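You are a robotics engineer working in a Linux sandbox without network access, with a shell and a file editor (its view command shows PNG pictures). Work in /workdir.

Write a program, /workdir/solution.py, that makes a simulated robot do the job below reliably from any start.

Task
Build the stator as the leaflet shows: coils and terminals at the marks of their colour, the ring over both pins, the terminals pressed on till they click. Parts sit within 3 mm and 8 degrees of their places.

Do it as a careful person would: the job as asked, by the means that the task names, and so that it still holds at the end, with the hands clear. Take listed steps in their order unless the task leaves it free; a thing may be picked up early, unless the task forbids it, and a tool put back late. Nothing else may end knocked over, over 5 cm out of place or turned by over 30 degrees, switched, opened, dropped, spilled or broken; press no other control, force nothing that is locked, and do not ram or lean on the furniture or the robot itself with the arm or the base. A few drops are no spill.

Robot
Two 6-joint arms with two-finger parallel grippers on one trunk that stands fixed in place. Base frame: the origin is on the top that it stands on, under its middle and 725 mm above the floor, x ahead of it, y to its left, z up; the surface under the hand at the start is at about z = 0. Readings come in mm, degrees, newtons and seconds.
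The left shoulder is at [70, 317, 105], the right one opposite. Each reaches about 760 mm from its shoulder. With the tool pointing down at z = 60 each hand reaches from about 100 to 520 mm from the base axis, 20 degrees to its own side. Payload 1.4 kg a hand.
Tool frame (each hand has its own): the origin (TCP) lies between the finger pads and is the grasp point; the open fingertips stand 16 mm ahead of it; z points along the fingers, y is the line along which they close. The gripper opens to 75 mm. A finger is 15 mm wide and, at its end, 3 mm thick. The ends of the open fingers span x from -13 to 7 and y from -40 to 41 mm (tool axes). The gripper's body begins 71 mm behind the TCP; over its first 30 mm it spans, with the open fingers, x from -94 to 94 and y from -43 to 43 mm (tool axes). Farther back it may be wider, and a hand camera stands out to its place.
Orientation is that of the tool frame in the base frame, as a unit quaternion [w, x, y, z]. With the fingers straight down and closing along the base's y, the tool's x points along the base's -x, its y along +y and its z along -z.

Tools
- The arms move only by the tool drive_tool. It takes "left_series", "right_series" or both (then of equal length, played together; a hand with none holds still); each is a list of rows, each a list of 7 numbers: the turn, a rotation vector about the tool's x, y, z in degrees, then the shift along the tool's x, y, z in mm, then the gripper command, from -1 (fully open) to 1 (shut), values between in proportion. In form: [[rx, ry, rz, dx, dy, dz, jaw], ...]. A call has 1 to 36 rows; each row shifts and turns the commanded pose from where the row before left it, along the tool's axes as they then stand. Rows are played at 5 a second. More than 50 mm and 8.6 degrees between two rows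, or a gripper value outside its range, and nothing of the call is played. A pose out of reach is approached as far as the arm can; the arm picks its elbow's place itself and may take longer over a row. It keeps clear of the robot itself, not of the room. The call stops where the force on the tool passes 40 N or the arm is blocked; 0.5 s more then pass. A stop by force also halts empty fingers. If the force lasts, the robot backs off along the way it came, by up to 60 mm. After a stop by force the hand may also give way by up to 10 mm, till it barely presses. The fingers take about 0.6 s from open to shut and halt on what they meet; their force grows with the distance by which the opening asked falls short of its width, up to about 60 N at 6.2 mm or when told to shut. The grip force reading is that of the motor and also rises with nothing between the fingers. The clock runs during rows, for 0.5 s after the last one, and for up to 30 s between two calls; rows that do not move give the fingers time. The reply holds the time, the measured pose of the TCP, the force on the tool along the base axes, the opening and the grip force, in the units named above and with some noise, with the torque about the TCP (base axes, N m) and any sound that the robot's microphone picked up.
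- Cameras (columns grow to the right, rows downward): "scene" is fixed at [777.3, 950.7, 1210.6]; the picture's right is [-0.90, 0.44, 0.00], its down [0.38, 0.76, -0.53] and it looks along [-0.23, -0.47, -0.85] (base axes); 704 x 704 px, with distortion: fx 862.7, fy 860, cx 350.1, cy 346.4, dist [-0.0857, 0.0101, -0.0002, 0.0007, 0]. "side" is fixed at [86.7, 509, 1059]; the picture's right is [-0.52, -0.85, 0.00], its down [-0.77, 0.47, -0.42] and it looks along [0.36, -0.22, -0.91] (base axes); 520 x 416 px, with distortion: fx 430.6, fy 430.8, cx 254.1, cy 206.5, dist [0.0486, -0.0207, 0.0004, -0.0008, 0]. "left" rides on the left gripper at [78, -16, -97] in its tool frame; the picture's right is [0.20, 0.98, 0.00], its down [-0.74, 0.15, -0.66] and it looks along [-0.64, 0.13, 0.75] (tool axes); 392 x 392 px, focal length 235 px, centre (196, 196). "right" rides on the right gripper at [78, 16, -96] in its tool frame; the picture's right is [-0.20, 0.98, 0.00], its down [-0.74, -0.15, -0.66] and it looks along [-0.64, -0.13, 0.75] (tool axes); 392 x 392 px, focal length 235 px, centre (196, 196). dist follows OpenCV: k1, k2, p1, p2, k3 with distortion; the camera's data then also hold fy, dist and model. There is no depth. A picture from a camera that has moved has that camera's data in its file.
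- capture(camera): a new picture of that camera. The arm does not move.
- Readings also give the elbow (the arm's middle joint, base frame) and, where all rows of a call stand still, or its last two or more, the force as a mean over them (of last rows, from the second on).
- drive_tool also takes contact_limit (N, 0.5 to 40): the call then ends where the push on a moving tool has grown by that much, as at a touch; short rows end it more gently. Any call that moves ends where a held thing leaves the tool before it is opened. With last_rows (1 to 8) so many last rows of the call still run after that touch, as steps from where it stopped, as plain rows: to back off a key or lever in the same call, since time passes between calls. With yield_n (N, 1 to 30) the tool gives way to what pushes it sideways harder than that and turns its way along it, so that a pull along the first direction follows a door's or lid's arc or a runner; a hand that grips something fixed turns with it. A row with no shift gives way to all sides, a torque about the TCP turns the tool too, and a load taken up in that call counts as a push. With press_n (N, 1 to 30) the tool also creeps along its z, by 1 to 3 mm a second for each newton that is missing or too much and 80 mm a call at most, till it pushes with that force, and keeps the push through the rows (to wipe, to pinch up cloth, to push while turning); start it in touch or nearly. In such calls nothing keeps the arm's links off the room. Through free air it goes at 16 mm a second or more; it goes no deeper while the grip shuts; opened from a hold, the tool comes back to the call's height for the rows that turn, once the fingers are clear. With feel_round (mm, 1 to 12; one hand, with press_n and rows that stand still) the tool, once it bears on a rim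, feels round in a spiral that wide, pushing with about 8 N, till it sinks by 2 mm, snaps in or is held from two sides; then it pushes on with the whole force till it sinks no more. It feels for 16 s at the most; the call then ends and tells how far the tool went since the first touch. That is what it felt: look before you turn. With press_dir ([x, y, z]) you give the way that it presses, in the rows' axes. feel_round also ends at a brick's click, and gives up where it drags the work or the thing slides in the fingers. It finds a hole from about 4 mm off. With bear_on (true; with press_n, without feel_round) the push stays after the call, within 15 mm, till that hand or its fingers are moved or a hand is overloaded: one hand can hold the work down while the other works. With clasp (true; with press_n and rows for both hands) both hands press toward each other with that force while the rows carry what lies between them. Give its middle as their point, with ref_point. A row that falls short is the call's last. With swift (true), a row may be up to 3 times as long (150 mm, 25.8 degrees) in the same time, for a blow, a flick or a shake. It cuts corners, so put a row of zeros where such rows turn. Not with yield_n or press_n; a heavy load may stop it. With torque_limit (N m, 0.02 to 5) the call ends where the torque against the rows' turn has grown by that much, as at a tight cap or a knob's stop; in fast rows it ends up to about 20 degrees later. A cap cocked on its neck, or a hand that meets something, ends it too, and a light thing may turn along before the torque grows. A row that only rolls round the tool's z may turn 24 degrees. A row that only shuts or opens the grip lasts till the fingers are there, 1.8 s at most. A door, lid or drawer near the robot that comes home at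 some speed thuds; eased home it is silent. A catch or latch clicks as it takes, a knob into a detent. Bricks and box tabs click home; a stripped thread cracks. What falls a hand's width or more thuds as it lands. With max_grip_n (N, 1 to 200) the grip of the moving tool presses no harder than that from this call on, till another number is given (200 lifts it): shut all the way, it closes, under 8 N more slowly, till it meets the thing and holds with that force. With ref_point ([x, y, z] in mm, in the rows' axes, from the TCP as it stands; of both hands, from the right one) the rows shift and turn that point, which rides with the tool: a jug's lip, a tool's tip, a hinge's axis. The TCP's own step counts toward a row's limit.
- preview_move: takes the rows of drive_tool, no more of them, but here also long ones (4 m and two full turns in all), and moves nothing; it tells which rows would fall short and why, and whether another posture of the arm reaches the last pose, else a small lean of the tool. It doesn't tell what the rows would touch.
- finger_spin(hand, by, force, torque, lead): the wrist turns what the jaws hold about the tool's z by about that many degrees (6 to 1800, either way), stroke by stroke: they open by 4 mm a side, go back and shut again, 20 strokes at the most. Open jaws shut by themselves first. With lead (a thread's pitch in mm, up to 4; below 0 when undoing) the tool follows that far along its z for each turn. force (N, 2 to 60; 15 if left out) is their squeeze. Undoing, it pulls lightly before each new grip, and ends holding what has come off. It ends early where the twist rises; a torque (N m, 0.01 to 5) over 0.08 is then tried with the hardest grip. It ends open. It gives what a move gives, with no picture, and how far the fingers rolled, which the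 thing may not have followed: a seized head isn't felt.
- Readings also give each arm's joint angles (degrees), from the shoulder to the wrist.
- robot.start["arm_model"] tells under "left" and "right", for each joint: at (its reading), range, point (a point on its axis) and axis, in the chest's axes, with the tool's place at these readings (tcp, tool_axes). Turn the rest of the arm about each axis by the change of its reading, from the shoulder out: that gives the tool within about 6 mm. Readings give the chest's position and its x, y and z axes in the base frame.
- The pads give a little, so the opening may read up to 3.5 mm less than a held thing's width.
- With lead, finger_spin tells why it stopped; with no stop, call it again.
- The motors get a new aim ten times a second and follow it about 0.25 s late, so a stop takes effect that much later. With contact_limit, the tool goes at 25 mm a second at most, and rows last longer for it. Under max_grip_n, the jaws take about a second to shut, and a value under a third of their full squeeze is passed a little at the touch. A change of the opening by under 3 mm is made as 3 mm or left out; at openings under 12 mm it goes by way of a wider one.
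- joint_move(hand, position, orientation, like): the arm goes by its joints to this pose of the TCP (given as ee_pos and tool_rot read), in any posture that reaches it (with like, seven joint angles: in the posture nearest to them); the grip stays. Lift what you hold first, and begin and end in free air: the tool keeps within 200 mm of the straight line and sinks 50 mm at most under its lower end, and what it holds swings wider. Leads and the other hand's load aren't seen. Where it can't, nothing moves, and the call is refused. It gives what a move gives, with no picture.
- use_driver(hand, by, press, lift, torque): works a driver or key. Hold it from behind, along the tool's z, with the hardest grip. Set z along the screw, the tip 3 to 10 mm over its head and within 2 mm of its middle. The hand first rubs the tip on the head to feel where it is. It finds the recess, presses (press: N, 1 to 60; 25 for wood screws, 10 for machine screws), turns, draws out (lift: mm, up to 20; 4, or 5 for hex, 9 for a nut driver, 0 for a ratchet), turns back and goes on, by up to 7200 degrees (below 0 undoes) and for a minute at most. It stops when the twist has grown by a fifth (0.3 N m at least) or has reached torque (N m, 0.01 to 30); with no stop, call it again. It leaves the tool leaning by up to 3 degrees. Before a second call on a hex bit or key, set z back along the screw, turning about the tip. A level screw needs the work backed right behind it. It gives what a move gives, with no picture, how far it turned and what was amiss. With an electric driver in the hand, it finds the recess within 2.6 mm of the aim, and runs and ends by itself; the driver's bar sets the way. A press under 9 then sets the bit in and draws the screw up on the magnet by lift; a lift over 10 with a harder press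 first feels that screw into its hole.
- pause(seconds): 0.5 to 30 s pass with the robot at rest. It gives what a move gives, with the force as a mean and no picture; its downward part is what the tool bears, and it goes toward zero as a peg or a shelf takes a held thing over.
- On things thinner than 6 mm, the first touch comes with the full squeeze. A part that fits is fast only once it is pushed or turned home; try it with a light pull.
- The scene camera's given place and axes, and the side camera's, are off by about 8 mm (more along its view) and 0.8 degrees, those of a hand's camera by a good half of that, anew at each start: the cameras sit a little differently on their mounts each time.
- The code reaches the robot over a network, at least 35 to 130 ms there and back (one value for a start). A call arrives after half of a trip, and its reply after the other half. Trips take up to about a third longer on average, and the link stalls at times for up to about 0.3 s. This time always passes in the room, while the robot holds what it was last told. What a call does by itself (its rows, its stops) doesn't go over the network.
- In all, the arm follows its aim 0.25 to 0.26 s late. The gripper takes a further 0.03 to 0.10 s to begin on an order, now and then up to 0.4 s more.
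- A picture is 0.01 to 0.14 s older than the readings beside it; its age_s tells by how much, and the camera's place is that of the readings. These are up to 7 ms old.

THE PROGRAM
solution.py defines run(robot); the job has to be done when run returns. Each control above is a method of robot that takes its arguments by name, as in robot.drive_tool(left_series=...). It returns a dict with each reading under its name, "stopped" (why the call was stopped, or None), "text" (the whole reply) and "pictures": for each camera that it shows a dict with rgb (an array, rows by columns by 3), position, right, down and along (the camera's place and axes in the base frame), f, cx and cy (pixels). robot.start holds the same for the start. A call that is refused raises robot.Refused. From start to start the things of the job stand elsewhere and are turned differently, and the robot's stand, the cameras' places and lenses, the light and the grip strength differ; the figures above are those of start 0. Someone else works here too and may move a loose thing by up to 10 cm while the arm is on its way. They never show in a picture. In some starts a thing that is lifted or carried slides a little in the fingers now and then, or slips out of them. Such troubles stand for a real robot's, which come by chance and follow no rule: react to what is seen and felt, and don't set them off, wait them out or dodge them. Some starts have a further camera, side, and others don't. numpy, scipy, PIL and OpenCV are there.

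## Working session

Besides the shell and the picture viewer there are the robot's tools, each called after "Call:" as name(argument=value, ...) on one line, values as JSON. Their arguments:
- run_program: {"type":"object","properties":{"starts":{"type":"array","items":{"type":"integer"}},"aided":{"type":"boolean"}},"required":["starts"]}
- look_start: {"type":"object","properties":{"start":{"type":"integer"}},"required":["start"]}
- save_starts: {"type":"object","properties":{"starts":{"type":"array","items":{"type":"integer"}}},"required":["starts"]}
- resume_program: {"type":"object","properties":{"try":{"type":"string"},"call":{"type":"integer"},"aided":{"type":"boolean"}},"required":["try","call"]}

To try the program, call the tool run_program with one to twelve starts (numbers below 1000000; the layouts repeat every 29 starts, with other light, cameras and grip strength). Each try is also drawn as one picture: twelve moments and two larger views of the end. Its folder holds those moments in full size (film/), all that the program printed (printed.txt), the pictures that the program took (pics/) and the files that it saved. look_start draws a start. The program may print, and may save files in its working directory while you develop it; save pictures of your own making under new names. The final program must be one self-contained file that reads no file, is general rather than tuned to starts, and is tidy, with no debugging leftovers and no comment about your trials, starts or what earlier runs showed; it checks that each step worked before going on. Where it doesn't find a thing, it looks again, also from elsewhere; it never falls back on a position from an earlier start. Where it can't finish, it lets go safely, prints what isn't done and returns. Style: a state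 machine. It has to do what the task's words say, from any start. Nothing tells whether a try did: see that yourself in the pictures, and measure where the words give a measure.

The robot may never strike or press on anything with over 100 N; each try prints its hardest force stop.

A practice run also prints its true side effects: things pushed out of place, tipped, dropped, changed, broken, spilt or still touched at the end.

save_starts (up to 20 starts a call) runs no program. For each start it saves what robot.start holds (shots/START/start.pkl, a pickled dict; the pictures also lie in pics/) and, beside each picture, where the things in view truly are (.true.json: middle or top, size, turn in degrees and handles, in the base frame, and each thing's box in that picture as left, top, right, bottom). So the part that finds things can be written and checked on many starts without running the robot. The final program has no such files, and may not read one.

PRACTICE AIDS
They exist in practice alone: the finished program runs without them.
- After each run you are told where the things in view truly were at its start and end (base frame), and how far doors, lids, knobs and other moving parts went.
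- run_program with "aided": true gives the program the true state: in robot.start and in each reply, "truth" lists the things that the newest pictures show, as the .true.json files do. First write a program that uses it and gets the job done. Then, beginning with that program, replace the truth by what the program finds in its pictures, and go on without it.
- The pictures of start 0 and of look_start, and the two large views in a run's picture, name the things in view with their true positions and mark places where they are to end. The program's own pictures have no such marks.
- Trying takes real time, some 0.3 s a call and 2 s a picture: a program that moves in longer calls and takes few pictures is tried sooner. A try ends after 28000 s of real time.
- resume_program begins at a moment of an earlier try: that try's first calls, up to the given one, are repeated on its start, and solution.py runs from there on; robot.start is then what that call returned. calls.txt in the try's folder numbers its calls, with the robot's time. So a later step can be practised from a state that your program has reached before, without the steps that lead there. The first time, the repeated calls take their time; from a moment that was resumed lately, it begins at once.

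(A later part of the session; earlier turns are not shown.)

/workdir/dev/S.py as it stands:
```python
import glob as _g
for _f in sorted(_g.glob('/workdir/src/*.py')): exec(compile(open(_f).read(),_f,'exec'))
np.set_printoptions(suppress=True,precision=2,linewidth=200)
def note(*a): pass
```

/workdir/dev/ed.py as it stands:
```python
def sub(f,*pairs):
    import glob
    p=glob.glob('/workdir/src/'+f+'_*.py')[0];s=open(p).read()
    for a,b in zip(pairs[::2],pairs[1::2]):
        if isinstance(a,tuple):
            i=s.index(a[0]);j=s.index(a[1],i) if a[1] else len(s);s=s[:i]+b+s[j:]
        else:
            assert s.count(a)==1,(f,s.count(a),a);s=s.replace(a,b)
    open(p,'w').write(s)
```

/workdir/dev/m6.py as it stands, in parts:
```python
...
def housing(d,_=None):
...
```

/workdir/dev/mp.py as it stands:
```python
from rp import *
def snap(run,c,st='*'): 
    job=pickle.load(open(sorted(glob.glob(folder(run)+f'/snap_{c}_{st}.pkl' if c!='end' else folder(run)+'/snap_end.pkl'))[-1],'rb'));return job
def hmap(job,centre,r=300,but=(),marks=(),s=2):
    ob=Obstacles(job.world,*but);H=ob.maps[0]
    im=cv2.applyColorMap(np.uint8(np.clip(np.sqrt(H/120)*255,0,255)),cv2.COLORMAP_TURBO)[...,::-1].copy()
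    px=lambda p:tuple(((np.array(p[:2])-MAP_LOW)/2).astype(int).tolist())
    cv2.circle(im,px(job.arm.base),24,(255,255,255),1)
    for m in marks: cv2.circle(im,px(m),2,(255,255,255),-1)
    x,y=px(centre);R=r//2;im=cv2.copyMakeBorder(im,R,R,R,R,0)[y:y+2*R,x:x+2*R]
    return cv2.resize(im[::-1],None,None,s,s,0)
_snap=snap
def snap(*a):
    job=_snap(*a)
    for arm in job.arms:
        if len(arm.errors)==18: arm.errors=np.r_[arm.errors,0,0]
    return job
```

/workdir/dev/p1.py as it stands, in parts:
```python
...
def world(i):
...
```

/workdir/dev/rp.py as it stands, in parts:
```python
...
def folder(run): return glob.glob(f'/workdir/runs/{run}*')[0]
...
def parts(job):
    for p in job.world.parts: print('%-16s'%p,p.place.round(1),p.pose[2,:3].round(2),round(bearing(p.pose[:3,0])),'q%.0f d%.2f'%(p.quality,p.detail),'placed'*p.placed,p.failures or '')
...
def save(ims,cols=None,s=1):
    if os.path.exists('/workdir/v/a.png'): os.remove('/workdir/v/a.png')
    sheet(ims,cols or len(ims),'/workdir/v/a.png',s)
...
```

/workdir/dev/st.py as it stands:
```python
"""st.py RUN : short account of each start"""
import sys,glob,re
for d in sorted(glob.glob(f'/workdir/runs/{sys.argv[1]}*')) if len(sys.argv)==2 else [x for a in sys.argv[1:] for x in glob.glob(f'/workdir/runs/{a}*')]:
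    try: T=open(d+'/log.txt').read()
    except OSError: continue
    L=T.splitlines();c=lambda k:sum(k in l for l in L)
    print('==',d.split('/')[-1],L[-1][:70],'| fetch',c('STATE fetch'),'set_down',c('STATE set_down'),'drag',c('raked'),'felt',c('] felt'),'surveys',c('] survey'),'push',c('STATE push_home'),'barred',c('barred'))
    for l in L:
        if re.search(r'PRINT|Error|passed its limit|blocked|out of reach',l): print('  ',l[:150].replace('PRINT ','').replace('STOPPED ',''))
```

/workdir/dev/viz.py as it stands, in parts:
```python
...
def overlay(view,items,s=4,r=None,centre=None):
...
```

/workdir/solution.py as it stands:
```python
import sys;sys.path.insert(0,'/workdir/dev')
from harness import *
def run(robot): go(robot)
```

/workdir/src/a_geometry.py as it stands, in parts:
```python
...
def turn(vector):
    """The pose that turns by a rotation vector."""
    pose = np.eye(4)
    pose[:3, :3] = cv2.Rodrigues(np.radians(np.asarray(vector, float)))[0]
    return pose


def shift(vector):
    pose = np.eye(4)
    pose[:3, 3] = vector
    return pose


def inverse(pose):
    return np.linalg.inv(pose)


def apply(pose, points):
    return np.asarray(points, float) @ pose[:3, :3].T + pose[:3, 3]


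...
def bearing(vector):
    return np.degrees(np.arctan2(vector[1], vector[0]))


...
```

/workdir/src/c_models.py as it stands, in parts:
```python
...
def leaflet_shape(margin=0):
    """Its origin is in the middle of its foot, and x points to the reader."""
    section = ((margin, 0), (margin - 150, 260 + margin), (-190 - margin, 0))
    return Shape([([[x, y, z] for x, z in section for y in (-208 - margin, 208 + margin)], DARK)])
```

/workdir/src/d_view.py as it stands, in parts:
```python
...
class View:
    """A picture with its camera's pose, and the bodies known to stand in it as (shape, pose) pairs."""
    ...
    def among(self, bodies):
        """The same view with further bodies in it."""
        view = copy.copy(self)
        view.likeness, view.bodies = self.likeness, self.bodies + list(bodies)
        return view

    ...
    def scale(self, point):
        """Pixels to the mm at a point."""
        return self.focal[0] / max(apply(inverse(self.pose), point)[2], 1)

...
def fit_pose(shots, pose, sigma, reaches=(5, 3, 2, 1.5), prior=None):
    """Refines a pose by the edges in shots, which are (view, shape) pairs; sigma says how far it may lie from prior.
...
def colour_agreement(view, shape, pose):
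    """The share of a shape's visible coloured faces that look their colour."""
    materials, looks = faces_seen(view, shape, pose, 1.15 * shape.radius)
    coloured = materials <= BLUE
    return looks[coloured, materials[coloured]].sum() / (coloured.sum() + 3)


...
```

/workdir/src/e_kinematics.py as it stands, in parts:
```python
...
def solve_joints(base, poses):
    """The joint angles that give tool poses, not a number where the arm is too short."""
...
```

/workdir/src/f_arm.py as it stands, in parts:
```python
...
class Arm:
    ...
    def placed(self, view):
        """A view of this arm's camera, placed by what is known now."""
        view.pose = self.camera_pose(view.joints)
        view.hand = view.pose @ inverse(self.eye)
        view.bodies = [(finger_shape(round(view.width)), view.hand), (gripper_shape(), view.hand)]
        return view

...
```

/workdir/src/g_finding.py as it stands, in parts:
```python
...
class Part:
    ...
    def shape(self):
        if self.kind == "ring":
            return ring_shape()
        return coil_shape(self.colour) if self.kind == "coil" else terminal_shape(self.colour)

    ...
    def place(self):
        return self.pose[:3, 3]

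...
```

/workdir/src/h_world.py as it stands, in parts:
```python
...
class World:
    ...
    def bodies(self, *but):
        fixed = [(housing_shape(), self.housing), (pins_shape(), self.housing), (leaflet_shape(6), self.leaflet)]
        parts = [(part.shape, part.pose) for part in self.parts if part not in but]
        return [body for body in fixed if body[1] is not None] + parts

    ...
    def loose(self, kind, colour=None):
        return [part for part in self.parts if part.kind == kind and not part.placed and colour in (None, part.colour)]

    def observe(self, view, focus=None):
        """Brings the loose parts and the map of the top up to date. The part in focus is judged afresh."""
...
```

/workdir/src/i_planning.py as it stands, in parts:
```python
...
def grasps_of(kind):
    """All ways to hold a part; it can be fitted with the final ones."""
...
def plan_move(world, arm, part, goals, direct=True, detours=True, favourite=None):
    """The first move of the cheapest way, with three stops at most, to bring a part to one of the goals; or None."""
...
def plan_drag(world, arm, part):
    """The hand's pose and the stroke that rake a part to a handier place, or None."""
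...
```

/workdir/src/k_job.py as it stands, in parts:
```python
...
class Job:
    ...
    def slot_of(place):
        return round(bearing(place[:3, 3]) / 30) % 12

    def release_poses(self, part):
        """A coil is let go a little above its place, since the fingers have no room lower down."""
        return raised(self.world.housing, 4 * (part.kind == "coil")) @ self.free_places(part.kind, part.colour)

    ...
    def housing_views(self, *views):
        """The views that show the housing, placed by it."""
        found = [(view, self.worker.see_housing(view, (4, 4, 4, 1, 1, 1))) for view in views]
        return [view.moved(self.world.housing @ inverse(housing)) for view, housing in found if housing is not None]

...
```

```bash
cd /workdir; cp dev/final_045.py solution.py; python3 dev/st.py 046; grep -n "MEASURE" runs/046_start186/log.txt | cut -c1-170 | head -50; grep "leaflet" runs/046*/log.txt
```

```text
== 046_start186 [1032 1412s p171] end real 1107 cpu 352 | fetch 27 set_down 8 drag 0 felt 0 surveys 14 push 0 barred 0
   [444 659s p74] Trouble in pick_up: the blue coil has slipped out
   [544 774s p92] Trouble in fetch: the blue coil isn't where it was
   [618 889s p107] Trouble in fetch: the blue coil isn't where it was
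   [973 1335s p160] Trouble in set_down: the blue terminal isn't where it was
   [1030 1404s p171] The stator is built.
== 046_start188 [1068 1440s p165] end real 1078 cpu 308 | fetch 29 set_down 10 drag 5 felt 0 surveys 6 push 0 barred 0
   [92 170s p22] Trouble in insert_coil: the red coil has slipped out
   [614 851s p99] Trouble in pick_up: the blue coil has slipped out
   [1066 1431s p165] The stator is built.
39:[107 183s p25] MEASURE red coil [ 0.1 -0.3  3.4  2.1 -2.7  0.7] [35, 35, 29, 0, 0, 0]
40:[116 192s p27] MEASURE red coil [-0.7  0.2  0.   0.4  0.3  0.4] [81, 80, 0, 0, 0, 0, 60, 35, 33, 0, 0, 0]
64:[148 234s p32] MEASURE red coil [ 0.3  0.1 -0.2  0.3 -0.2  0.1] [74, 68, 0, 0, 0, 0]
103:[217 354s p42] MEASURE red coil [ 0.5  0.3  0.8 -0.  -0.2  0.7] [34, 31, 0, 0, 0, 0]
130:[259 409s p48] MEASURE red coil [ 0.3 -0.  -1.1 -0.9 -0.   0.1] [69, 44, 0, 0, 0, 0]
154:[292 447s p53] MEASURE yellow coil [-0.1 -0.   1.5 -0.1 -0.4 -1.3] [37, 34, 0, 0, 0, 0]
176:[327 487s p59] MEASURE yellow coil [-0.1 -0.2  0.3 -0.  -0.6 -0.3] [73, 70, 0, 0, 0, 0]
202:[364 537s p64] MEASURE yellow coil [-0.3 -0.   0.3  0.2  0.2  0.2] [62, 66, 0, 0, 0, 0]
244:[431 630s p73] MEASURE yellow coil [ 0.6 -0.3  2.3  1.  -0.9 -1. ] [54, 54, 22, 0, 0, 0]
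285:[498 718s p85] MEASURE blue coil [-0.3  0.1 -0.1 -0.3  0.6  0.3] [26, 22, 0, 0, 0, 0]
311:[535 762s p90] MEASURE blue coil [ 0.4 -0.1  1.8  0.4 -1.2 -1.2] [36, 35, 0, 0, 0, 0]
350:[609 878s p105] MEASURE blue coil [ 0.   0.1 -0.4 -0.5 -0.2 -1. ] [23, 22, 0, 0, 0, 0]
398:[700 979s p121] MEASURE blue coil [-0.3 -0.   1.3 -0.9 -1.   0.6] [29, 29, 0, 0, 0, 0]
400:[709 993s p123] MEASURE red coil [-0.4 -0.1 -0.3 -0.4 -0.3 -0.1] [20, 0, 0, 0, 0, 0, 59, 33, 26, 0, 0, 0]
401:[709 993s p123] MEASURE red coil [ 0.4  0.8 -0.9  0.6 -0.2  0.2] [51, 51, 43, 16, 0, 0, 28, 28, 0, 0, 0, 0]
402:[709 993s p123] MEASURE red coil [ 1.7 -0.   0.4  0.3 -2.9 -0.1] [51, 51, 40, 0, 0, 0, 29, 31, 0, 0, 0, 0]
403:[709 993s p123] MEASURE red coil [ 0.5  0.5 -0.8 -0.8 -0.6  0.2] [38, 41, 0, 0, 0, 0, 60, 58, 49, 17, 0, 0]
404:[709 993s p123] MEASURE yellow coil [ 0.3  0.1 -0.3 -0.8 -0.1 -0.6] [60, 38, 16, 16, 0, 0, 56, 55, 0, 0, 0, 0]
405:[709 993s p123] MEASURE yellow coil [-0.2  0.   0.3  0.4 -0.1 -0.6] [36, 43, 0, 0, 0, 0, 83, 84, 43, 0, 0, 0]
406:[709 993s p123] MEASURE yellow coil [ 0.   0.1  0.3  0.6 -0.3 -0.3] [67, 59, 41, 0, 0, 0, 53, 54, 46, 0, 0, 0]
407:[709 993s p123] MEASURE yellow coil [ 0.8 -0.2  0.8 -1.7 -1.3 -0.4] [55, 54, 29, 0, 0, 0, 75, 67, 59, 0, 0, 0]
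408:[709 993s p123] MEASURE blue coil [ 0.3  0.3 -0.4  1.1 -1.4  0.2] [53, 54, 46, 13, 0, 0, 16, 17, 0, 0, 0, 0]
409:[709 993s p123] MEASURE blue coil [ 0.3  0.3 -0.7 -0.8 -0.3 -0.4] [81, 82, 80, 26, 0, 0, 0, 0, 0, 0, 0, 0]
410:[709 993s p123] MEASURE blue coil [ 0.3  0.4 -1.3  0.1 -0.3 -0. ] [0, 0, 0, 0, 0, 0, 73, 71, 30, 12, 0, 0]
411:[709 993s p123] MEASURE blue coil [-0.1  0.1 -1.1  0.7 -1.   0.1] [16, 16, 0, 0, 0, 0, 46, 45, 34, 0, 0, 0]
438:[744 1058s p128] MEASURE ring [-1.1 -0.1 -0.   0.5  0.5  0.1] [185, 181, 0, 0, 183]
481:[807 1139s p137] MEASURE yellow terminal [ 0.2  0.6 -0.9 -1.  -0.6 -0. ] [22, 20, 0, 0]
546:[908 1261s p151] MEASURE red terminal [ 0.1  0.1  0.2  0.9  0.5 -0.1] [30, 14, 0, 0]
617:[1021 1390s p169] MEASURE blue terminal [ 0.2  0.5 -2.5 -0.8 -0.4 -0. ] [10, 8, 0, 0]
619:[1030 1404s p171] MEASURE ring [-0.6 -0.  -0.1 -0.5 -0.4  0.6] [166, 167, 0, 0, 188, 187, 70, 69, 0, 0]
620:[1030 1404s p171] MEASURE yellow terminal [ 0.4  0.6 -0.6 -0.  -0.7 -0.1] [31, 10, 0, 0, 41, 41, 0, 0]
621:[1030 1404s p171] MEASURE red terminal [-0.5  0.3 -0.6  0.6  0.6 -0.1] [8, 7, 0, 0, 31, 33, 9, 0]
622:[1030 1404s p171] MEASURE blue terminal [ 0.2  1.  -0.9  1.2 -0.6  0. ] [0, 7, 0, 0, 15, 0, 0, 0]
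runs/046_start186/log.txt:[18 18s p5] leaflet [ 525.  -186.3    0. ] -136.00
runs/046_start188/log.txt:[18 18s p5] leaflet [528.1 129.7   0. ] 136.00
```

```bash
cd /workdir; sed -n 110,261p src/d_view.py; cat src/c_models.py | sed -n 1,75p
```

```text
    pose = shift(picture["position"])
    pose[:3, :3] = Rotation.from_matrix(np.transpose([picture["right"], picture["down"], picture["along"]])).as_matrix()
    return pose


def sample(image, pixels):
    pixels = np.asarray(pixels, np.float32)
    return cv2.remap(image, pixels[..., 0], pixels[..., 1], cv2.INTER_LINEAR)


def visible_edges(view, shape, pose):
    """The edge points of a shape that the view shows: place, pixel, normal in the picture, material on either side."""
    points, directions, first, second, own = np.moveaxis(shape.edges, 1, 0)
    eye = apply(inverse(pose), view.pose[:3, 3])
    facing = [((eye - points) * normals).sum(1) > 0 for normals in (first, second)]
    creased = facing[0] & ((first * second).sum(1) < 0.8)
    keep = ((facing[0] != facing[1]) | creased) & ~np.isin(own[:, 0], (COPPER, BRASS))
    points, directions = points[keep], directions[keep]
    pixels = view.project(apply(pose, points))
    along = view.project(apply(pose, points + 0.1 * directions)) - pixels
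    length = norm(along, axis=1) / 0.1
    keep = view.inside(pixels, 4) & (length > 0.1)
    points, pixels, length = points[keep], pixels[keep], length[keep]
    normals = along[keep][:, ::-1] * [-10, 10] / length[:, None]
    ranges = norm(points - eye, axis=1)
    slack = 0.02 * ranges
    sides = [view.cast(shape, pose, pixels + side * 0.4 * normals) for side in (-1, 1)]
    (range0, material0, normal0), (range1, material1, normal1) = sides
    nearest = np.minimum(range0, range1)
    keep = (abs(nearest - ranges) < slack) & ((material0 != material1) | ((normal0 * normal1).sum(1) < 0.8)
                                              | (np.maximum(range0, range1) > nearest + 6))
    for side in (-2, 2):
        keep[keep] = view.free_range((pixels + side * normals)[keep]) > (ranges - slack)[keep]
    return points[keep], pixels[keep], normals[keep], np.c_[material0, material1][keep], (length * shape.spacing)[keep]


def measure_edges(view, shape, pose, reach):
    """Finds the picture's edge within reach pixels of each visible edge point: point, normal, place on it, weight."""
    points, pixels, normals, materials, lengths = visible_edges(view, shape, pose)
    if not len(points):
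        return points, normals, np.zeros(0), np.zeros(0), 0.0
    steps = np.arange(-reach - 1.5, reach + 1.6, 0.5)
    line = pixels[:, None] + steps[:, None] * normals[:, None]
    sideways = 0.8 * normals[:, None, ::-1] * [-1, 1]
    profile = sum(sample(view.rgb, line + side * sideways) for side in (-1, 0, 1)) / 3
    slope = norm(profile[:, 2:] - profile[:, :-2], axis=-1)[:, 1:-1]
    looks = np.concatenate([sample(np.ascontiguousarray(view.likeness[..., k:k + 3]), line) for k in (0, 3, 6)], -1)
    index = np.arange(len(points))
    before, after = looks[index, :-6, materials[:, 0]], looks[index, 6:, materials[:, 1]]
    agreement = (0.1 + before) * (0.1 + after)
    for side, (own, beyond) in enumerate(((0, np.s_[6:]), (1, np.s_[:-6]))):
        coloured = (materials[:, own] <= BLUE) & (materials[:, 1 - side] != materials[:, own])
        agreement[coloured] *= 1.1 - 0.8 * looks[index, beyond, materials[:, own]][coloured]
    peaks = (slope[:, 1:-1] >= slope[:, :-2]) & (slope[:, 1:-1] > slope[:, 2:])
    contrast = slope[:, 1:-1] / (profile[:, 3:-3].mean(-1) + 30)
    quality = peaks * agreement * contrast ** 2 / (contrast ** 2 + 0.2 ** 2)
    best = (quality * np.exp(-0.5 * (steps[3:-3] / reach) ** 2)).argmax(1)
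    low, middle, high = (slope[index, best + k] for k in range(3))
    offset = steps[3:-3][best] + 0.25 * np.clip((low - high) / np.minimum(low - 2 * middle + high, -1e-3), -1, 1)
    spans = np.minimum(lengths / 2, 1)
    return points, normals, (pixels * normals).sum(1) + offset, np.minimum(quality[index, best], 1) * spans, spans.sum()


def fit_pose(shots, pose, sigma, reaches=(5, 3, 2, 1.5), prior=None):
    """Refines a pose by the edges in shots, which are (view, shape) pairs; sigma says how far it may lie from prior.

    Returns the pose, the share of the expected edges that were found on it, and their length in pixels.
    """
    prior = pose if prior is None else prior
    stiffness = np.diag(1 / np.asarray(sigma, float) ** 2)
    share = length = 0.0
    for reach in reaches:
        found = [(view, *measure_edges(view, shape, pose, reach)) for view, shape in shots]
        expected = sum(item[-1] for item in found)
        if expected < 5:
            return pose, 0.0, 0.0
        for scale in reach * np.array([0.7, 0.4, 0.3, 0.3]):
            matrix, pull, length = stiffness.copy(), stiffness @ difference(prior, pose), 0.0
            for view, points, normals, places, weights, _ in found:
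                world = apply(pose, points)
                local = apply(inverse(view.pose), world)
                errors = places - (view.project(world) * normals).sum(1)
                scaled = normals * view.focal / local[:, 2:]
                gradient = np.c_[scaled, -(scaled * local[:, :2]).sum(1) / local[:, 2]] @ view.pose[:3, :3].T
                jacobian = np.c_[gradient, np.radians(np.cross(world - pose[:3, 3], gradient))]
                trust = weights / (1 + (errors / scale) ** 2) ** 2 / max(0.7, scale) ** 2
                matrix += jacobian.T @ (jacobian * trust[:, None])
                pull += jacobian.T @ (trust * errors)
                length += weights @ np.exp(-0.5 * (errors / 0.7) ** 2)
            pose = nudge(pose, np.linalg.solve(matrix, pull))
        share = length / expected
    return pose, share, 2 * length


MATERIAL_WEIGHTS = np.array([1, 1, 1, 0.6, 0.4, 0.4, 0.6, 0, 0])


def match(view, shape, poses, reach):
    """Slides a shape's picture about by up to reach mm, for each of several poses at one place.

    Returns (score, pose) pairs, the best first. The score is the area in mm2 that looks as it should.
    """
    place = poses[0][:3, 3]
    scale = min(view.scale(place), 4)
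    step = np.clip(shape.radius * scale / 13, 1, 4)
    half, spare = int(1.15 * shape.radius * scale / step) + 1, int(reach * scale / step) + 1
    middle = view.project(place)
    span = np.arange(-half - spare, half + spare + 1) * step
    window = middle + grid(span, span)
    pixels = window[spare:-spare, spare:-spare]
    clear = view.free_range(window.reshape(-1, 2)).reshape(window.shape[:2]) > norm(place - view.pose[:3, 3]) - 10
    looks = {}
    for material in np.unique(shape.materials):
        likeness = sample(cv2.GaussianBlur(view.likeness[..., material], (0, 0), step / 2.5), window)
        looks[material] = np.float32((2 * likeness - 0.8) * MATERIAL_WEIGHTS[material] * (clear & view.inside(window)))
    found = []
    for pose in poses:
        materials = view.cast(shape, pose, pixels.reshape(-1, 2))[1].reshape(pixels.shape[:2])
        scores = sum(cv2.matchTemplate(look, np.float32(materials == material), cv2.TM_CCORR)
                     for material, look in looks.items())
        row, column = np.unravel_index(scores.argmax(), scores.shape)
        ray = view.rays(middle + step * (np.array([column, row]) - spare))
        offset = place - view.pose[:3, 3]
        distance = offset[2] / ray[2] if ray[2] < -0.4 else norm(offset)
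        found.append((scores.max() * (step / scale) ** 2, shift(distance * ray - offset) @ pose))
    return sorted(found, key=lambda item: -item[0])


def faces_seen(view, shape, pose, radius):
    """Material and likeness of the pixels within radius mm of a shape, but for those that show another known body."""
    span = np.linspace(-1, 1, 61) * radius * view.scale(pose[:3, 3])
    offsets = grid(span, span).reshape(-1, 2)
    pixels = view.project(pose[:3, 3]) + offsets[norm(offsets, axis=1) <= span[-1]]
    pixels = pixels[view.inside(pixels)]
    ranges, materials, _ = view.cast(shape, pose, pixels)
    keep = view.free_range(pixels) >= ranges - 2
    columns, rows = pixels[keep].round().astype(int).T
    return materials[keep], view.likeness[rows, columns]


def colour_agreement(view, shape, pose):
    """The share of a shape's visible coloured faces that look their colour."""
    materials, looks = faces_seen(view, shape, pose, 1.15 * shape.radius)
    coloured = materials <= BLUE
    return looks[coloured, materials[coloured]].sum() / (coloured.sum() + 3)


def colour_overlap(view, shape, pose, colour):
    """How well a shape's faces match the picture's colours, from 0 to 1; its colours beside it count against."""
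    materials, looks = faces_seen(view, shape, pose, 34)
    own = materials != NOTHING
    return looks[own, materials[own]].sum() / (own.sum() + looks[~own][:, [colour, COPPER]].sum() + 3)
# ---------------------------------------------------------------------------------------------- the parts

FLOOR, RIM, COIL_TOP, PIN_TOP, RING_TOP, POST_TOP = 20.0, 59.0, 71.0, 85.0, 82.7, 97.0
SOCKET_DEPTH = 12.0
PINS = (-15, -135)
POSTS = {RED: 50, YELLOW: 90, BLUE: 130}


def slot_colour(slot):
    return slot // 2 % 3


def turned_blocks(angle, blocks):
    return [(apply(turn(angle * Z), corners), material) for corners, material in blocks]


@lru_cache(None)
def housing_shape():
    """Its origin is on the table under its middle; x points to the first red mark."""
    def wall(outline):
        return prism(outline(0), FLOOR, RIM - 0.9) + [[x, y, RIM] for x, y in outline(0.9)], GREY

    def flank(side):
        return wall(lambda cut: [(65.5 + 0.7 * cut, side * (3.9 + cut)), (70.4 + cut, side * (6.4 + 1.3 * cut)),
                                 (77.05, side * 8.2), polar(77.5, side * 15)[:2], polar(65.8 + cut, side * 15)[:2]])

    back = wall(lambda cut: mirrored([(70.4 + cut, 6.4 + 1.3 * cut), (77.05, 8.2), (77.5, 0)]))
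    blocks = annulus(30.3, 72, 10, FLOOR, GREY, 24)
    for slot in range(12):
        mark = box(71.9, 76.9, -7.95, 7.95, RIM - 1, RIM + 0.3), slot_colour(slot)
        blocks += turned_blocks(30 * slot, [flank(1), flank(-1), back, mark])
    return Shape(blocks, 2.5)


@lru_cache(None)
def labels_shape():
    """The marks run on down the housing's outside."""
    label = box(76, 78.5, -9, 9, RIM - 19, RIM - 2)
    return Shape([(apply(turn(30 * slot * Z), label), slot_colour(slot)) for slot in range(12)])


@lru_cache(None)
def pins_shape():
    return Shape([(cylinder(2.4, RIM, PIN_TOP - 2, centre, 8) + cylinder(1.4, RIM, PIN_TOP, centre, 8), GREY)
                  for centre in (polar(71.5, angle) for angle in PINS)])


@lru_cache(None)
def coil_shape(colour):
    """x points to the dovetail and z to the end with the rib."""
    winding = [[x, y * (half - cut), z * height] for x, half in ((-12.5, 8), (2.1, 12))
               for cut, height in ((0, 17), (5, 22.5)) for y in (-1, 1) for z in (-1, 1)]
    return Shape([(box(-14.5, -12.5, -9.65, 9.65, -25.5, 25.5), colour),
                  (box(2.1, 4.1, -14.4, 14.4, -25.5, 25.5), colour),
                  (box(-12.5, 2.1, -2.75, 2.75, 22.5, 25.5), colour), (winding, COPPER),
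                  (box(-17.5, -14.5, -8.9, 8.9, -16, 13.2), GREY),
                  (prism(mirrored([(4.1, 14.7), (10.4, 16.3), (12.5, 3.2)]), -16, 13.2), GREY),
                  (prism(mirrored([(12.5, 3.2), (17.5, 5.6)]), -16, 13.2), GREY)])


@lru_cache(None)
def ring_shape():
    """Its origin is in the middle of its underside, and its axes are the housing's when it is in place."""
    outside = [polar(7, angle)[:2] + [71.5, 0] for angle in range(-90, 91, 30)]
    outside += [(58, y) for y in np.linspace(9.4, -9.4, 5)]
    hole = [polar(3.2, angle)[:2] + [71.5, 0] for angle in range(-90, 270, 30)]
    ear = [(prism([outside[k - 1], outside[k], hole[k - 1], hole[k]], 0, 5.7), GREY) for k in range(12)]
    top = RING_TOP - COIL_TOP
    blocks = annulus(40.1, 62, 0, top, GREY, 48) + [block for angle in PINS for block in turned_blocks(angle, ear)]
    for colour, angle in POSTS.items():
        blocks += [(cylinder(9.25, top - 1, top + 0.4, polar(51, angle)), colour),
                   (cylinder(2.5, top, POST_TOP - COIL_TOP, polar(51, angle), 8), BRASS)]
    return Shape(blocks, 2.0)
```

```bash
cd /workdir; cat > dev/seat186.py <<'E'
import sys;sys.path.insert(0,'/workdir/dev')
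from mp import *
import json
from PIL import Image
def load(job,d,n,width=70):
    arm=job.arm;p=json.load(open(f'{d}/pics/{n}_{arm.side}.json'));p['rgb']=np.array(Image.open(f'{d}/pics/{n}_{arm.side}.png').convert('RGB'))
    v=View(p);v.joints,v.width=solve_joints(arm.base,v.pose@inverse(arm.mount)),width;return arm.placed(v)
if __name__=='__main__':
    job=snap('046_start186',700,'choose') if glob.glob(folder('046_start186')+'/snap_700_choose.pkl') else snap('046_start186',709,'choose')
    d='runs/045_start186';W=job.world
    ns=sorted(int(os.path.basename(f).split('_')[0]) for f in glob.glob(d+'/pics/*_right.png'))
    blues=[p for p in W.parts if p.placed and p.colour==BLUE]
    print([job.slot_of(job.places[p]) for p in blues])
    for n in [n for n in ns if 684<=n<=790]:
        vs=job.housing_views(load(job,d,n))
        if not vs: print(n,'no housing');continue
        v=vs[0];out=[]
        for p in blues:
            own=v.among(W.bodies(p));place=W.housing@job.places[p]
            pose,share,length=fit_pose([(own,p.shape)],place,(0.5,0.5,5,2,2,2),(3,2,1.5))
            out.append('%.2f %3.0f %.2f'%(share,length/own.scale(place[:3,3]),colour_agreement(own,p.shape,pose)))
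        c=apply(inverse(W.housing),v.pose[:3,3]);print(n,'cam %4.0f r%3.0f z%3.0f |'%(bearing(c),norm(c[:2]),c[2]),' | '.join(out))
E
python3 dev/seat186.py
```

```text
[4, 5, 11, 10]
684 cam  -13 r104 z209 | 0.34  99 0.64 | 0.34 113 0.60 | 0.46 119 0.73 | 0.36  97 0.71
689 cam  128 r 53 z241 | 0.23  56 0.23 | 0.32  70 0.33 | 0.32 112 0.66 | 0.32 105 0.64
693 cam  -35 r 74 z234 | 0.24  80 0.54 | 0.24  82 0.55 | 0.55 117 0.67 | 0.41 107 0.59
696 cam  -35 r 74 z234 | 0.22  72 0.54 | 0.21  70 0.52 | 0.55 117 0.69 | 0.41 107 0.54
700 cam  126 r 51 z244 | 0.26  64 0.21 | 0.32  72 0.28 | 0.32 115 0.64 | 0.30 103 0.64
704 cam  -34 r 73 z234 | 0.23  76 0.56 | 0.24  79 0.53 | 0.54 116 0.69 | 0.40  96 0.58
710 cam  102 r 40 z229 | 0.32  75 0.33 | 0.33  82 0.50 | 0.00   0 0.00 | 0.00   0 0.00
713 cam  105 r 41 z222 | 0.35  79 0.36 | 0.33  78 0.51 | 0.00   0 0.00 | 0.00   0 0.00
715 cam  105 r 41 z222 | 0.34  76 0.37 | 0.32  75 0.51 | 0.00   0 0.00 | 0.00   0 0.00
719 cam  126 r 52 z243 | 0.25  62 0.15 | 0.31  70 0.33 | 0.33 118 0.68 | 0.32 111 0.63
723 cam  -35 r 74 z233 | 0.26  84 0.56 | 0.26  87 0.52 | 0.54 115 0.68 | 0.40  96 0.60
727 cam  127 r 53 z244 | 0.27  67 0.20 | 0.33  74 0.32 | 0.34 122 0.68 | 0.34 114 0.67
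731 cam  -34 r 73 z233 | 0.24  78 0.54 | 0.25  85 0.54 | 0.54 114 0.66 | 0.38  87 0.58
733 cam  -35 r 73 z233 | 0.23  76 0.55 | 0.23  77 0.53 | 0.54 114 0.69 | 0.39  90 0.59
738 cam  127 r 52 z243 | 0.24  59 0.17 | 0.30  68 0.29 | 0.35 124 0.68 | 0.35 123 0.68
742 cam  -35 r 75 z234 | 0.27  87 0.58 | 0.24  81 0.53 | 0.60 133 0.69 | 0.43 111 0.55
746 cam  127 r 52 z243 | 0.25  63 0.15 | 0.30  67 0.27 | 0.33 118 0.67 | 0.36 125 0.63
750 cam  -34 r 74 z233 | 0.24  77 0.58 | 0.23  79 0.54 | 0.57 124 0.70 | 0.38  87 0.57
752 cam  -34 r 74 z234 | 0.23  76 0.57 | 0.24  80 0.52 | 0.56 124 0.71 | 0.41 106 0.56
756 cam  128 r 53 z243 | 0.26  64 0.22 | 0.32  71 0.33 | 0.33 116 0.67 | 0.34 117 0.65
760 cam  -35 r 74 z233 | 0.25  83 0.57 | 0.24  80 0.56 | 0.54 115 0.70 | 0.42 109 0.57
766 cam  139 r 17 z231 | 0.36 111 0.56 | 0.37 115 0.59 | 0.42  28 0.72 | 0.51  37 0.76
770 cam -179 r 63 z215 | 0.39  95 0.61 | 0.33  75 0.54 | 0.46  55 0.70 | 0.22  10 0.00
772 cam -179 r 63 z215 | 0.36  88 0.64 | 0.35  78 0.56 | 0.46  54 0.70 | 0.23  10 0.00
776 cam  127 r 52 z244 | 0.25  60 0.14 | 0.32  73 0.28 | 0.32 113 0.67 | 0.33 120 0.62
780 cam  -34 r 74 z233 | 0.25  82 0.57 | 0.22  76 0.52 | 0.58 128 0.69 | 0.43 110 0.56
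782 cam  -34 r 75 z234 | 0.26  84 0.56 | 0.22  75 0.51 | 0.58 129 0.71 | 0.41 105 0.57
786 cam  128 r 53 z243 | 0.25  61 0.16 | 0.29  67 0.31 | 0.35 123 0.69 | 0.35 124 0.64
790 cam  -34 r 74 z231 | 0.26  85 0.57 | 0.23  78 0.51 | 0.57 120 0.67 | 0.40  95 0.59
```

```bash
cd /workdir; grep -n "take blue terminal" runs/046_start188/log.txt | head -2 | cut -c1-120; ls runs/046_start188 | grep snap | sort -t_ -k2 -n | tail -12 | tr '\n' ' '; cat dev/viz.py | head -40; sed -n 76,105p src/c_models.py
```

```text
599:[967 1307s p150] take blue terminal [281.7 -47.4   7.6] [1. 0. 0.] -123.89 16.46 0.64 grasp 14 None 11.40 [-10.  -31
600:[971 1312s p151] take blue terminal [280.3 -47.5   7.6] [1. 0. 0.] -102.00 24.00 0.63 grasp 14 None 9.83 [-1.3 -0.1 
snap_920_fetch.pkl snap_934_fit_terminal.pkl snap_962_choose.pkl snap_962_fetch.pkl snap_982_set_down.pkl snap_996_choose.pkl snap_996_fetch.pkl snap_1011_set_down.pkl snap_1025_choose.pkl snap_1025_fetch.pkl snap_1039_fit_terminal.pkl snap_1057_choose.pkl from S import *
def overlay(view,items,s=4,r=None,centre=None):
    im=cv2.resize(np.clip((view.rgb/255)**0.8*255,0,255).astype(np.uint8),None,fx=s,fy=s,interpolation=cv2.INTER_CUBIC)
    for shape,pose in items:
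        _,px,*_=visible_edges(view,shape,pose)
        for u in px: cv2.circle(im,tuple(((u+.5)*s*4-2).astype(int)),3,(0,255,255),-1,cv2.LINE_AA,2)
    if r:
        c=view.project(items[0][1][:3,3] if centre is None else centre);x,y=(np.clip(c,0,391)*s).astype(int);R=int(r*s)
        im=cv2.copyMakeBorder(im,R,R,R,R,0)[y:y+2*R,x:x+2*R]
    return im
def fitdims(make,d0,shots,free,sigma,rounds=(3,2,2,1.5,1.5),wprior=0.3,verbose=True):
    """shots: list of dict(views=[(view,arg)],pose,prior); make(dims,arg)->blocks"""
    d=dict(d0)
    for reach in rounds:
        H=np.diag(np.full(len(free),wprior**2));g=H@np.array([d0[k]-d[k] for k in free]);tot=[]
        cache={}
        def get(arg):
            if arg not in cache:
                sh=Shape(make(d,arg));dv=[]
                for k in free:
                    e=dict(d);e[k]+=0.01;dv.append([(np.array(b[0],float)-a[0])/0.01 for a,b in zip(sh.blocks,make(e,arg))])
                # per-edge-sample derivative
                P=[];D=[]
                for bi,((c,_),hull) in enumerate(zip(sh.blocks,sh.hulls)):
                    for face,nb in enumerate(hull.neighbors):
                        for opp,other in enumerate(nb):
                            n=hull.equations[[face,other],:3]
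                            if other>face and n[0]@n[1]<0.9999:
                                i,j=np.delete(hull.simplices[face],opp);cnt=max(1,round(norm(c[j]-c[i])/sh.spacing))
                                for k in range(cnt):
                                    t=(k+.5)/cnt;P.append(c[i]+(c[j]-c[i])*t);D.append([v[bi][i]*(1-t)+v[bi][j]*t for v in dv])
                from scipy.spatial import cKDTree
                cache[arg]=(sh,cKDTree(P),np.array(D))
            return cache[arg]
        for s in shots:
            s['pose'],share,L=fit_pose([(v,get(a)[0]) for v,a in s['views']],s['pose'],s.get('sigma',sigma),(reach,),s['prior']);s['share']=share
            if share<0.25: continue
            n=6+len(free);M=np.zeros((n,n));b=np.zeros(n);M[:6,:6]=np.diag(1/np.array(s.get('sigma',sigma),float)**2);b[:6]=M[:6,:6]@difference(s['prior'],s['pose']);pose=s['pose']
            for view,a in s['views']:
                sh,tree,D=get(a);pts,nm,pl,w,_=measure_edges(view,sh,pose,reach)
@lru_cache(None)
def terminal_shape(colour):
    """z points from the socket's mouth to the brass tip."""
    return Shape([(cylinder(7.6, -14, 7.1, sides=20), colour), (cylinder(2.2, 7.1, 14, sides=8), BRASS),
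                  (cylinder(2.8, -14.02, -13, sides=12), BRASS)], 1.2)


@lru_cache(200)
def finger_shape(width):
    """Both fingers in the tool frame. A level gives z, the front and back x, and the inner and outer y."""
    levels = [(16, 6.5, -5.35, 0, 2.94), (-10, 6.6, -28.4, 0.74, 7.47), (-25, 6.8, -40.5, 1.77, 13.4),
              (-45, 6.3, -65, 3.2, 22.4)]
    blocks = []
    for side in (-1, 1):
        cuts = [[[x, side * (width / 2 + y), level[0]] for x in level[1:3] for y in level[3:]] for level in levels]
        blocks += [(lower + upper, DARK) for lower, upper in zip(cuts, cuts[1:])]
    return Shape(blocks)


@lru_cache(None)
def gripper_shape():
    """What carries the fingers."""
    return Shape([(box(-94, 8, -46, 46, -101, -66), DARK), (box(-80, 8, -62, 62, -66, -45), DARK)])


@lru_cache(None)
def leaflet_shape(margin=0):
    """Its origin is in the middle of its foot, and x points to the reader."""
    section = ((margin, 0), (margin - 150, 260 + margin), (-190 - margin, 0))
    return Shape([([[x, y, z] for x, z in section for y in (-208 - margin, 208 + margin)], DARK)])
```

```bash
cd /workdir; cat > dev/leaf188.py <<'E'
import sys;sys.path.insert(0,'/workdir/dev')
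from seat186 import *
job=snap('046_start188',962,'fetch');W=job.world;arm=job.arm;d='runs/045_start188'
part=W.loose('terminal',BLUE)[0];W.parts.remove(part)
ims=[]
for n in (1179,1200,1237,1231):
    v=load(job,d,n);W.observe(v);ps=W.loose('terminal',BLUE)
    for p in ps: print(n,p.place,p.pose[:3,2],'in leaflet',apply(inverse(W.leaflet),p.place),(inverse(W.leaflet)@p.pose)[:3,2],p.quality,p.sure)
    ims.append(overlay(v,[(leaflet_shape(),W.leaflet)]+[(p.shape,p.pose) for p in ps],1.2))
part=ps[0];job.part=part
print(plan_move(W,arm,part,job.release_poses(part)));r=plan_drag(W,arm,part);print(r and (r[0][:3,3],r[1]))
pickle.dump(job,open('dev/leaf188.pkl','wb'))
ims.append(cv2.resize(hmap(job,part.place,150,(),(),2),ims[0].shape[:2]))
Image.fromarray(np.vstack([np.hstack(ims[:3]),np.hstack(ims[3:]+[ims[0]*0])])).save('v/a.png')
E
python3 dev/leaf188.py
```

```text
1179 [384.4 -34.7   7.6] [-0.42  0.91  0.  ] in leaflet [-10.86 218.07   7.6 ] [ 0.93 -0.37  0.  ] 8.602707684373451 True
1200 [384.4 -34.7   7.6] [-0.42  0.91  0.  ] in leaflet [-10.86 218.07   7.6 ] [ 0.93 -0.37  0.  ] 8.602707684373451 True
1237 [384.24 -38.9    7.6 ] [-0.38  0.92 -0.  ] in leaflet [-13.66 221.2    7.6 ] [ 0.92 -0.4  -0.  ] 19.18620465157823 True
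1231 [386.19 -37.43   7.6 ] [-0.4   0.92 -0.  ] in leaflet [-14.05 218.79   7.6 ] [ 0.92 -0.38 -0.  ] 15.956387467128481 True
None
None
```

View /workdir/v/a.png

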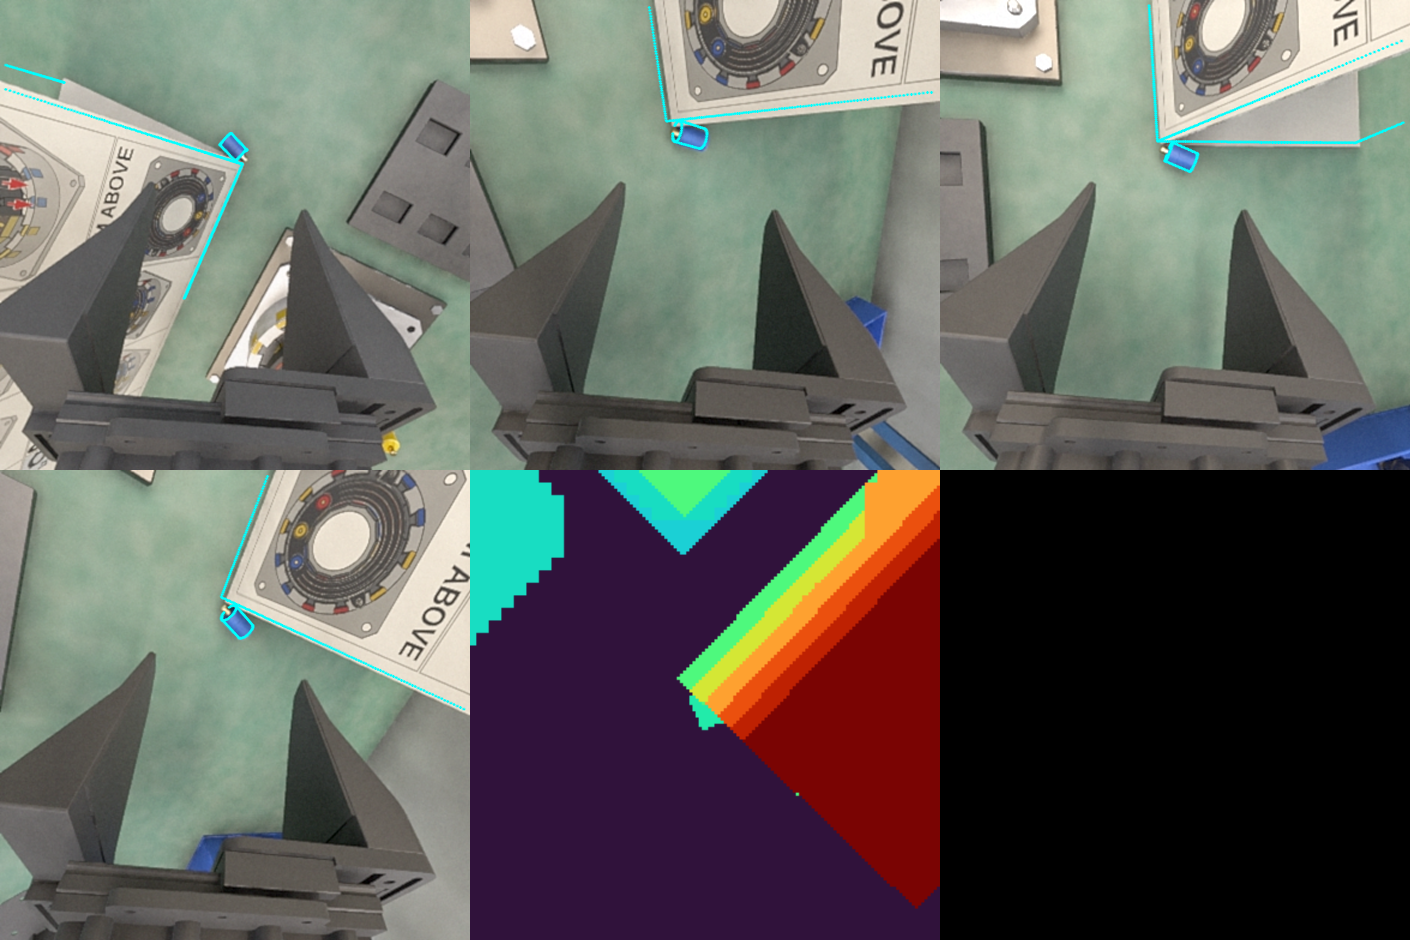

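```bash
cd /workdir; python3 - <<'E'
import sys; sys.path.insert(0,'dev')
from ed import sub
sub('h', '''        self.idle_arm = []
        cells''', '''        self.idle_arm = []
        self.berth = BERTH
        cells''',
'''GROUND_CELL, HEIGHT_CELL = 8, 2
''','''GROUND_CELL, HEIGHT_CELL = 8, 2

# The room that is left about the leaflet, unless a part lies too close to it for that.
BERTH = 10
''',
'''            blocks += [apply(world.leaflet, box(-200, 10 - 0.58 * z, -218, 218, 0, z + 20)) for z in range(0, 270, 20)]
''','''            berth = world.berth
            blocks += [apply(world.leaflet, box(-190 - berth, berth - 0.58 * z, -208 - berth, 208 + berth, 0, z + 20))
                       for z in range(0, 270, 20)]
''')
E
cat > dev/leafcov.py <<'E'
import sys;sys.path.insert(0,'/workdir/dev')
from mp import *
from multiprocessing import Pool
job=pickle.load(open('dev/leaf188.pkl','rb'));W=job.world;arm=job.arm;part=job.part;real=part.pose.copy()
def test(c):
    name,pose=c;part.pose=pose;out=[]
    for b in (10,0):
        W.berth=b;m=plan_move(W,arm,part,job.release_poses(part));r=plan_drag(W,arm,part)
        out.append(('g%d c%.0f'%(grasps_of('terminal').index(m.grasp),m.cost) if m else '-').ljust(8)+('rake' if r else '-   '))
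    return name.ljust(22)+' | '.join(out)
def lying(x,y,yaw): return W.leaflet@shift([x,y,7.6])@turn(yaw*Z)@turn(90*Y)
cases=[('real',real)]
for s in (1,-1):
    for x in (-15,-50,-100,-160):
        for yaw in (0,30,90): cases.append((f'side{s} x{x} yaw{yaw}',lying(x,s*(208+7.6*np.cos(np.radians(yaw))+12*np.sin(np.radians(yaw))+1),yaw)))
for y in (-190,-130,0,130,190):
    for yaw in (90,60,0): cases.append((f'front y{y} yaw{yaw}',lying(7.6*np.sin(np.radians(yaw))+12*np.cos(np.radians(yaw))-2,y,yaw)))
if __name__=='__main__':
    with Pool(os.cpu_count()) as p: print('\n'.join(p.map(test,cases,1)))
E
nproc; time python3 dev/leafcov.py
```

```text
2
real                  -       -    | g25 c19 rake
side1 x-15 yaw0       -       -    | g25 c19 -   
side1 x-15 yaw30      -       -    | -       rake
side1 x-15 yaw90      -       -    | g13 c12 rake
side1 x-50 yaw0       -       -    | -       -   
side1 x-50 yaw30      -       -    | -       -   
side1 x-50 yaw90      -       -    | g11 c13 rake
side1 x-100 yaw0      -       -    | -       -   
side1 x-100 yaw30     -       -    | -       -   
side1 x-100 yaw90     -       -    | -       -   
side1 x-160 yaw0      -       -    | -       -   
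side1 x-160 yaw30     -       -    | -       -   
side1 x-160 yaw90     -       -    | -       -   
side-1 x-15 yaw0      -       -    | -       -   
side-1 x-15 yaw30     -       -    | -       -   
side-1 x-15 yaw90     -       -    | -       -   
side-1 x-50 yaw0      -       -    | -       -   
side-1 x-50 yaw30     -       -    | -       -   
side-1 x-50 yaw90     -       -    | -       -   
side-1 x-100 yaw0     -       -    | -       -   
side-1 x-100 yaw30    -       -    | -       -   
side-1 x-100 yaw90    -       -    | -       -   
side-1 x-160 yaw0     -       -    | -       -   
side-1 x-160 yaw30    -       -    | -       -   
side-1 x-160 yaw90    -       -    | -       -   
front y-190 yaw90     -       -    | -       rake
front y-190 yaw60     -       -    | -       rake
front y-190 yaw0      -       -    | g6 c15  rake
front y-130 yaw90     -       -    | -       -   
front y-130 yaw60     -       -    | -       -   
front y-130 yaw0      -       -    | g6 c15  -   
front y0 yaw90        -       -    | -       -   
front y0 yaw60        -       -    | -       -   
front y0 yaw0         -       -    | -       -   
front y130 yaw90      -       -    | -       -   
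front y130 yaw60      -       -    | -       -   
front y130 yaw0       -       -    | -       -   
front y190 yaw90      -       -    | -       rake
front y190 yaw60      -       -    | -       rake
front y190 yaw0       -       -    | g8 c16  rake
real	0m23.647s
user	0m41.886s
sys	0m3.914s
```

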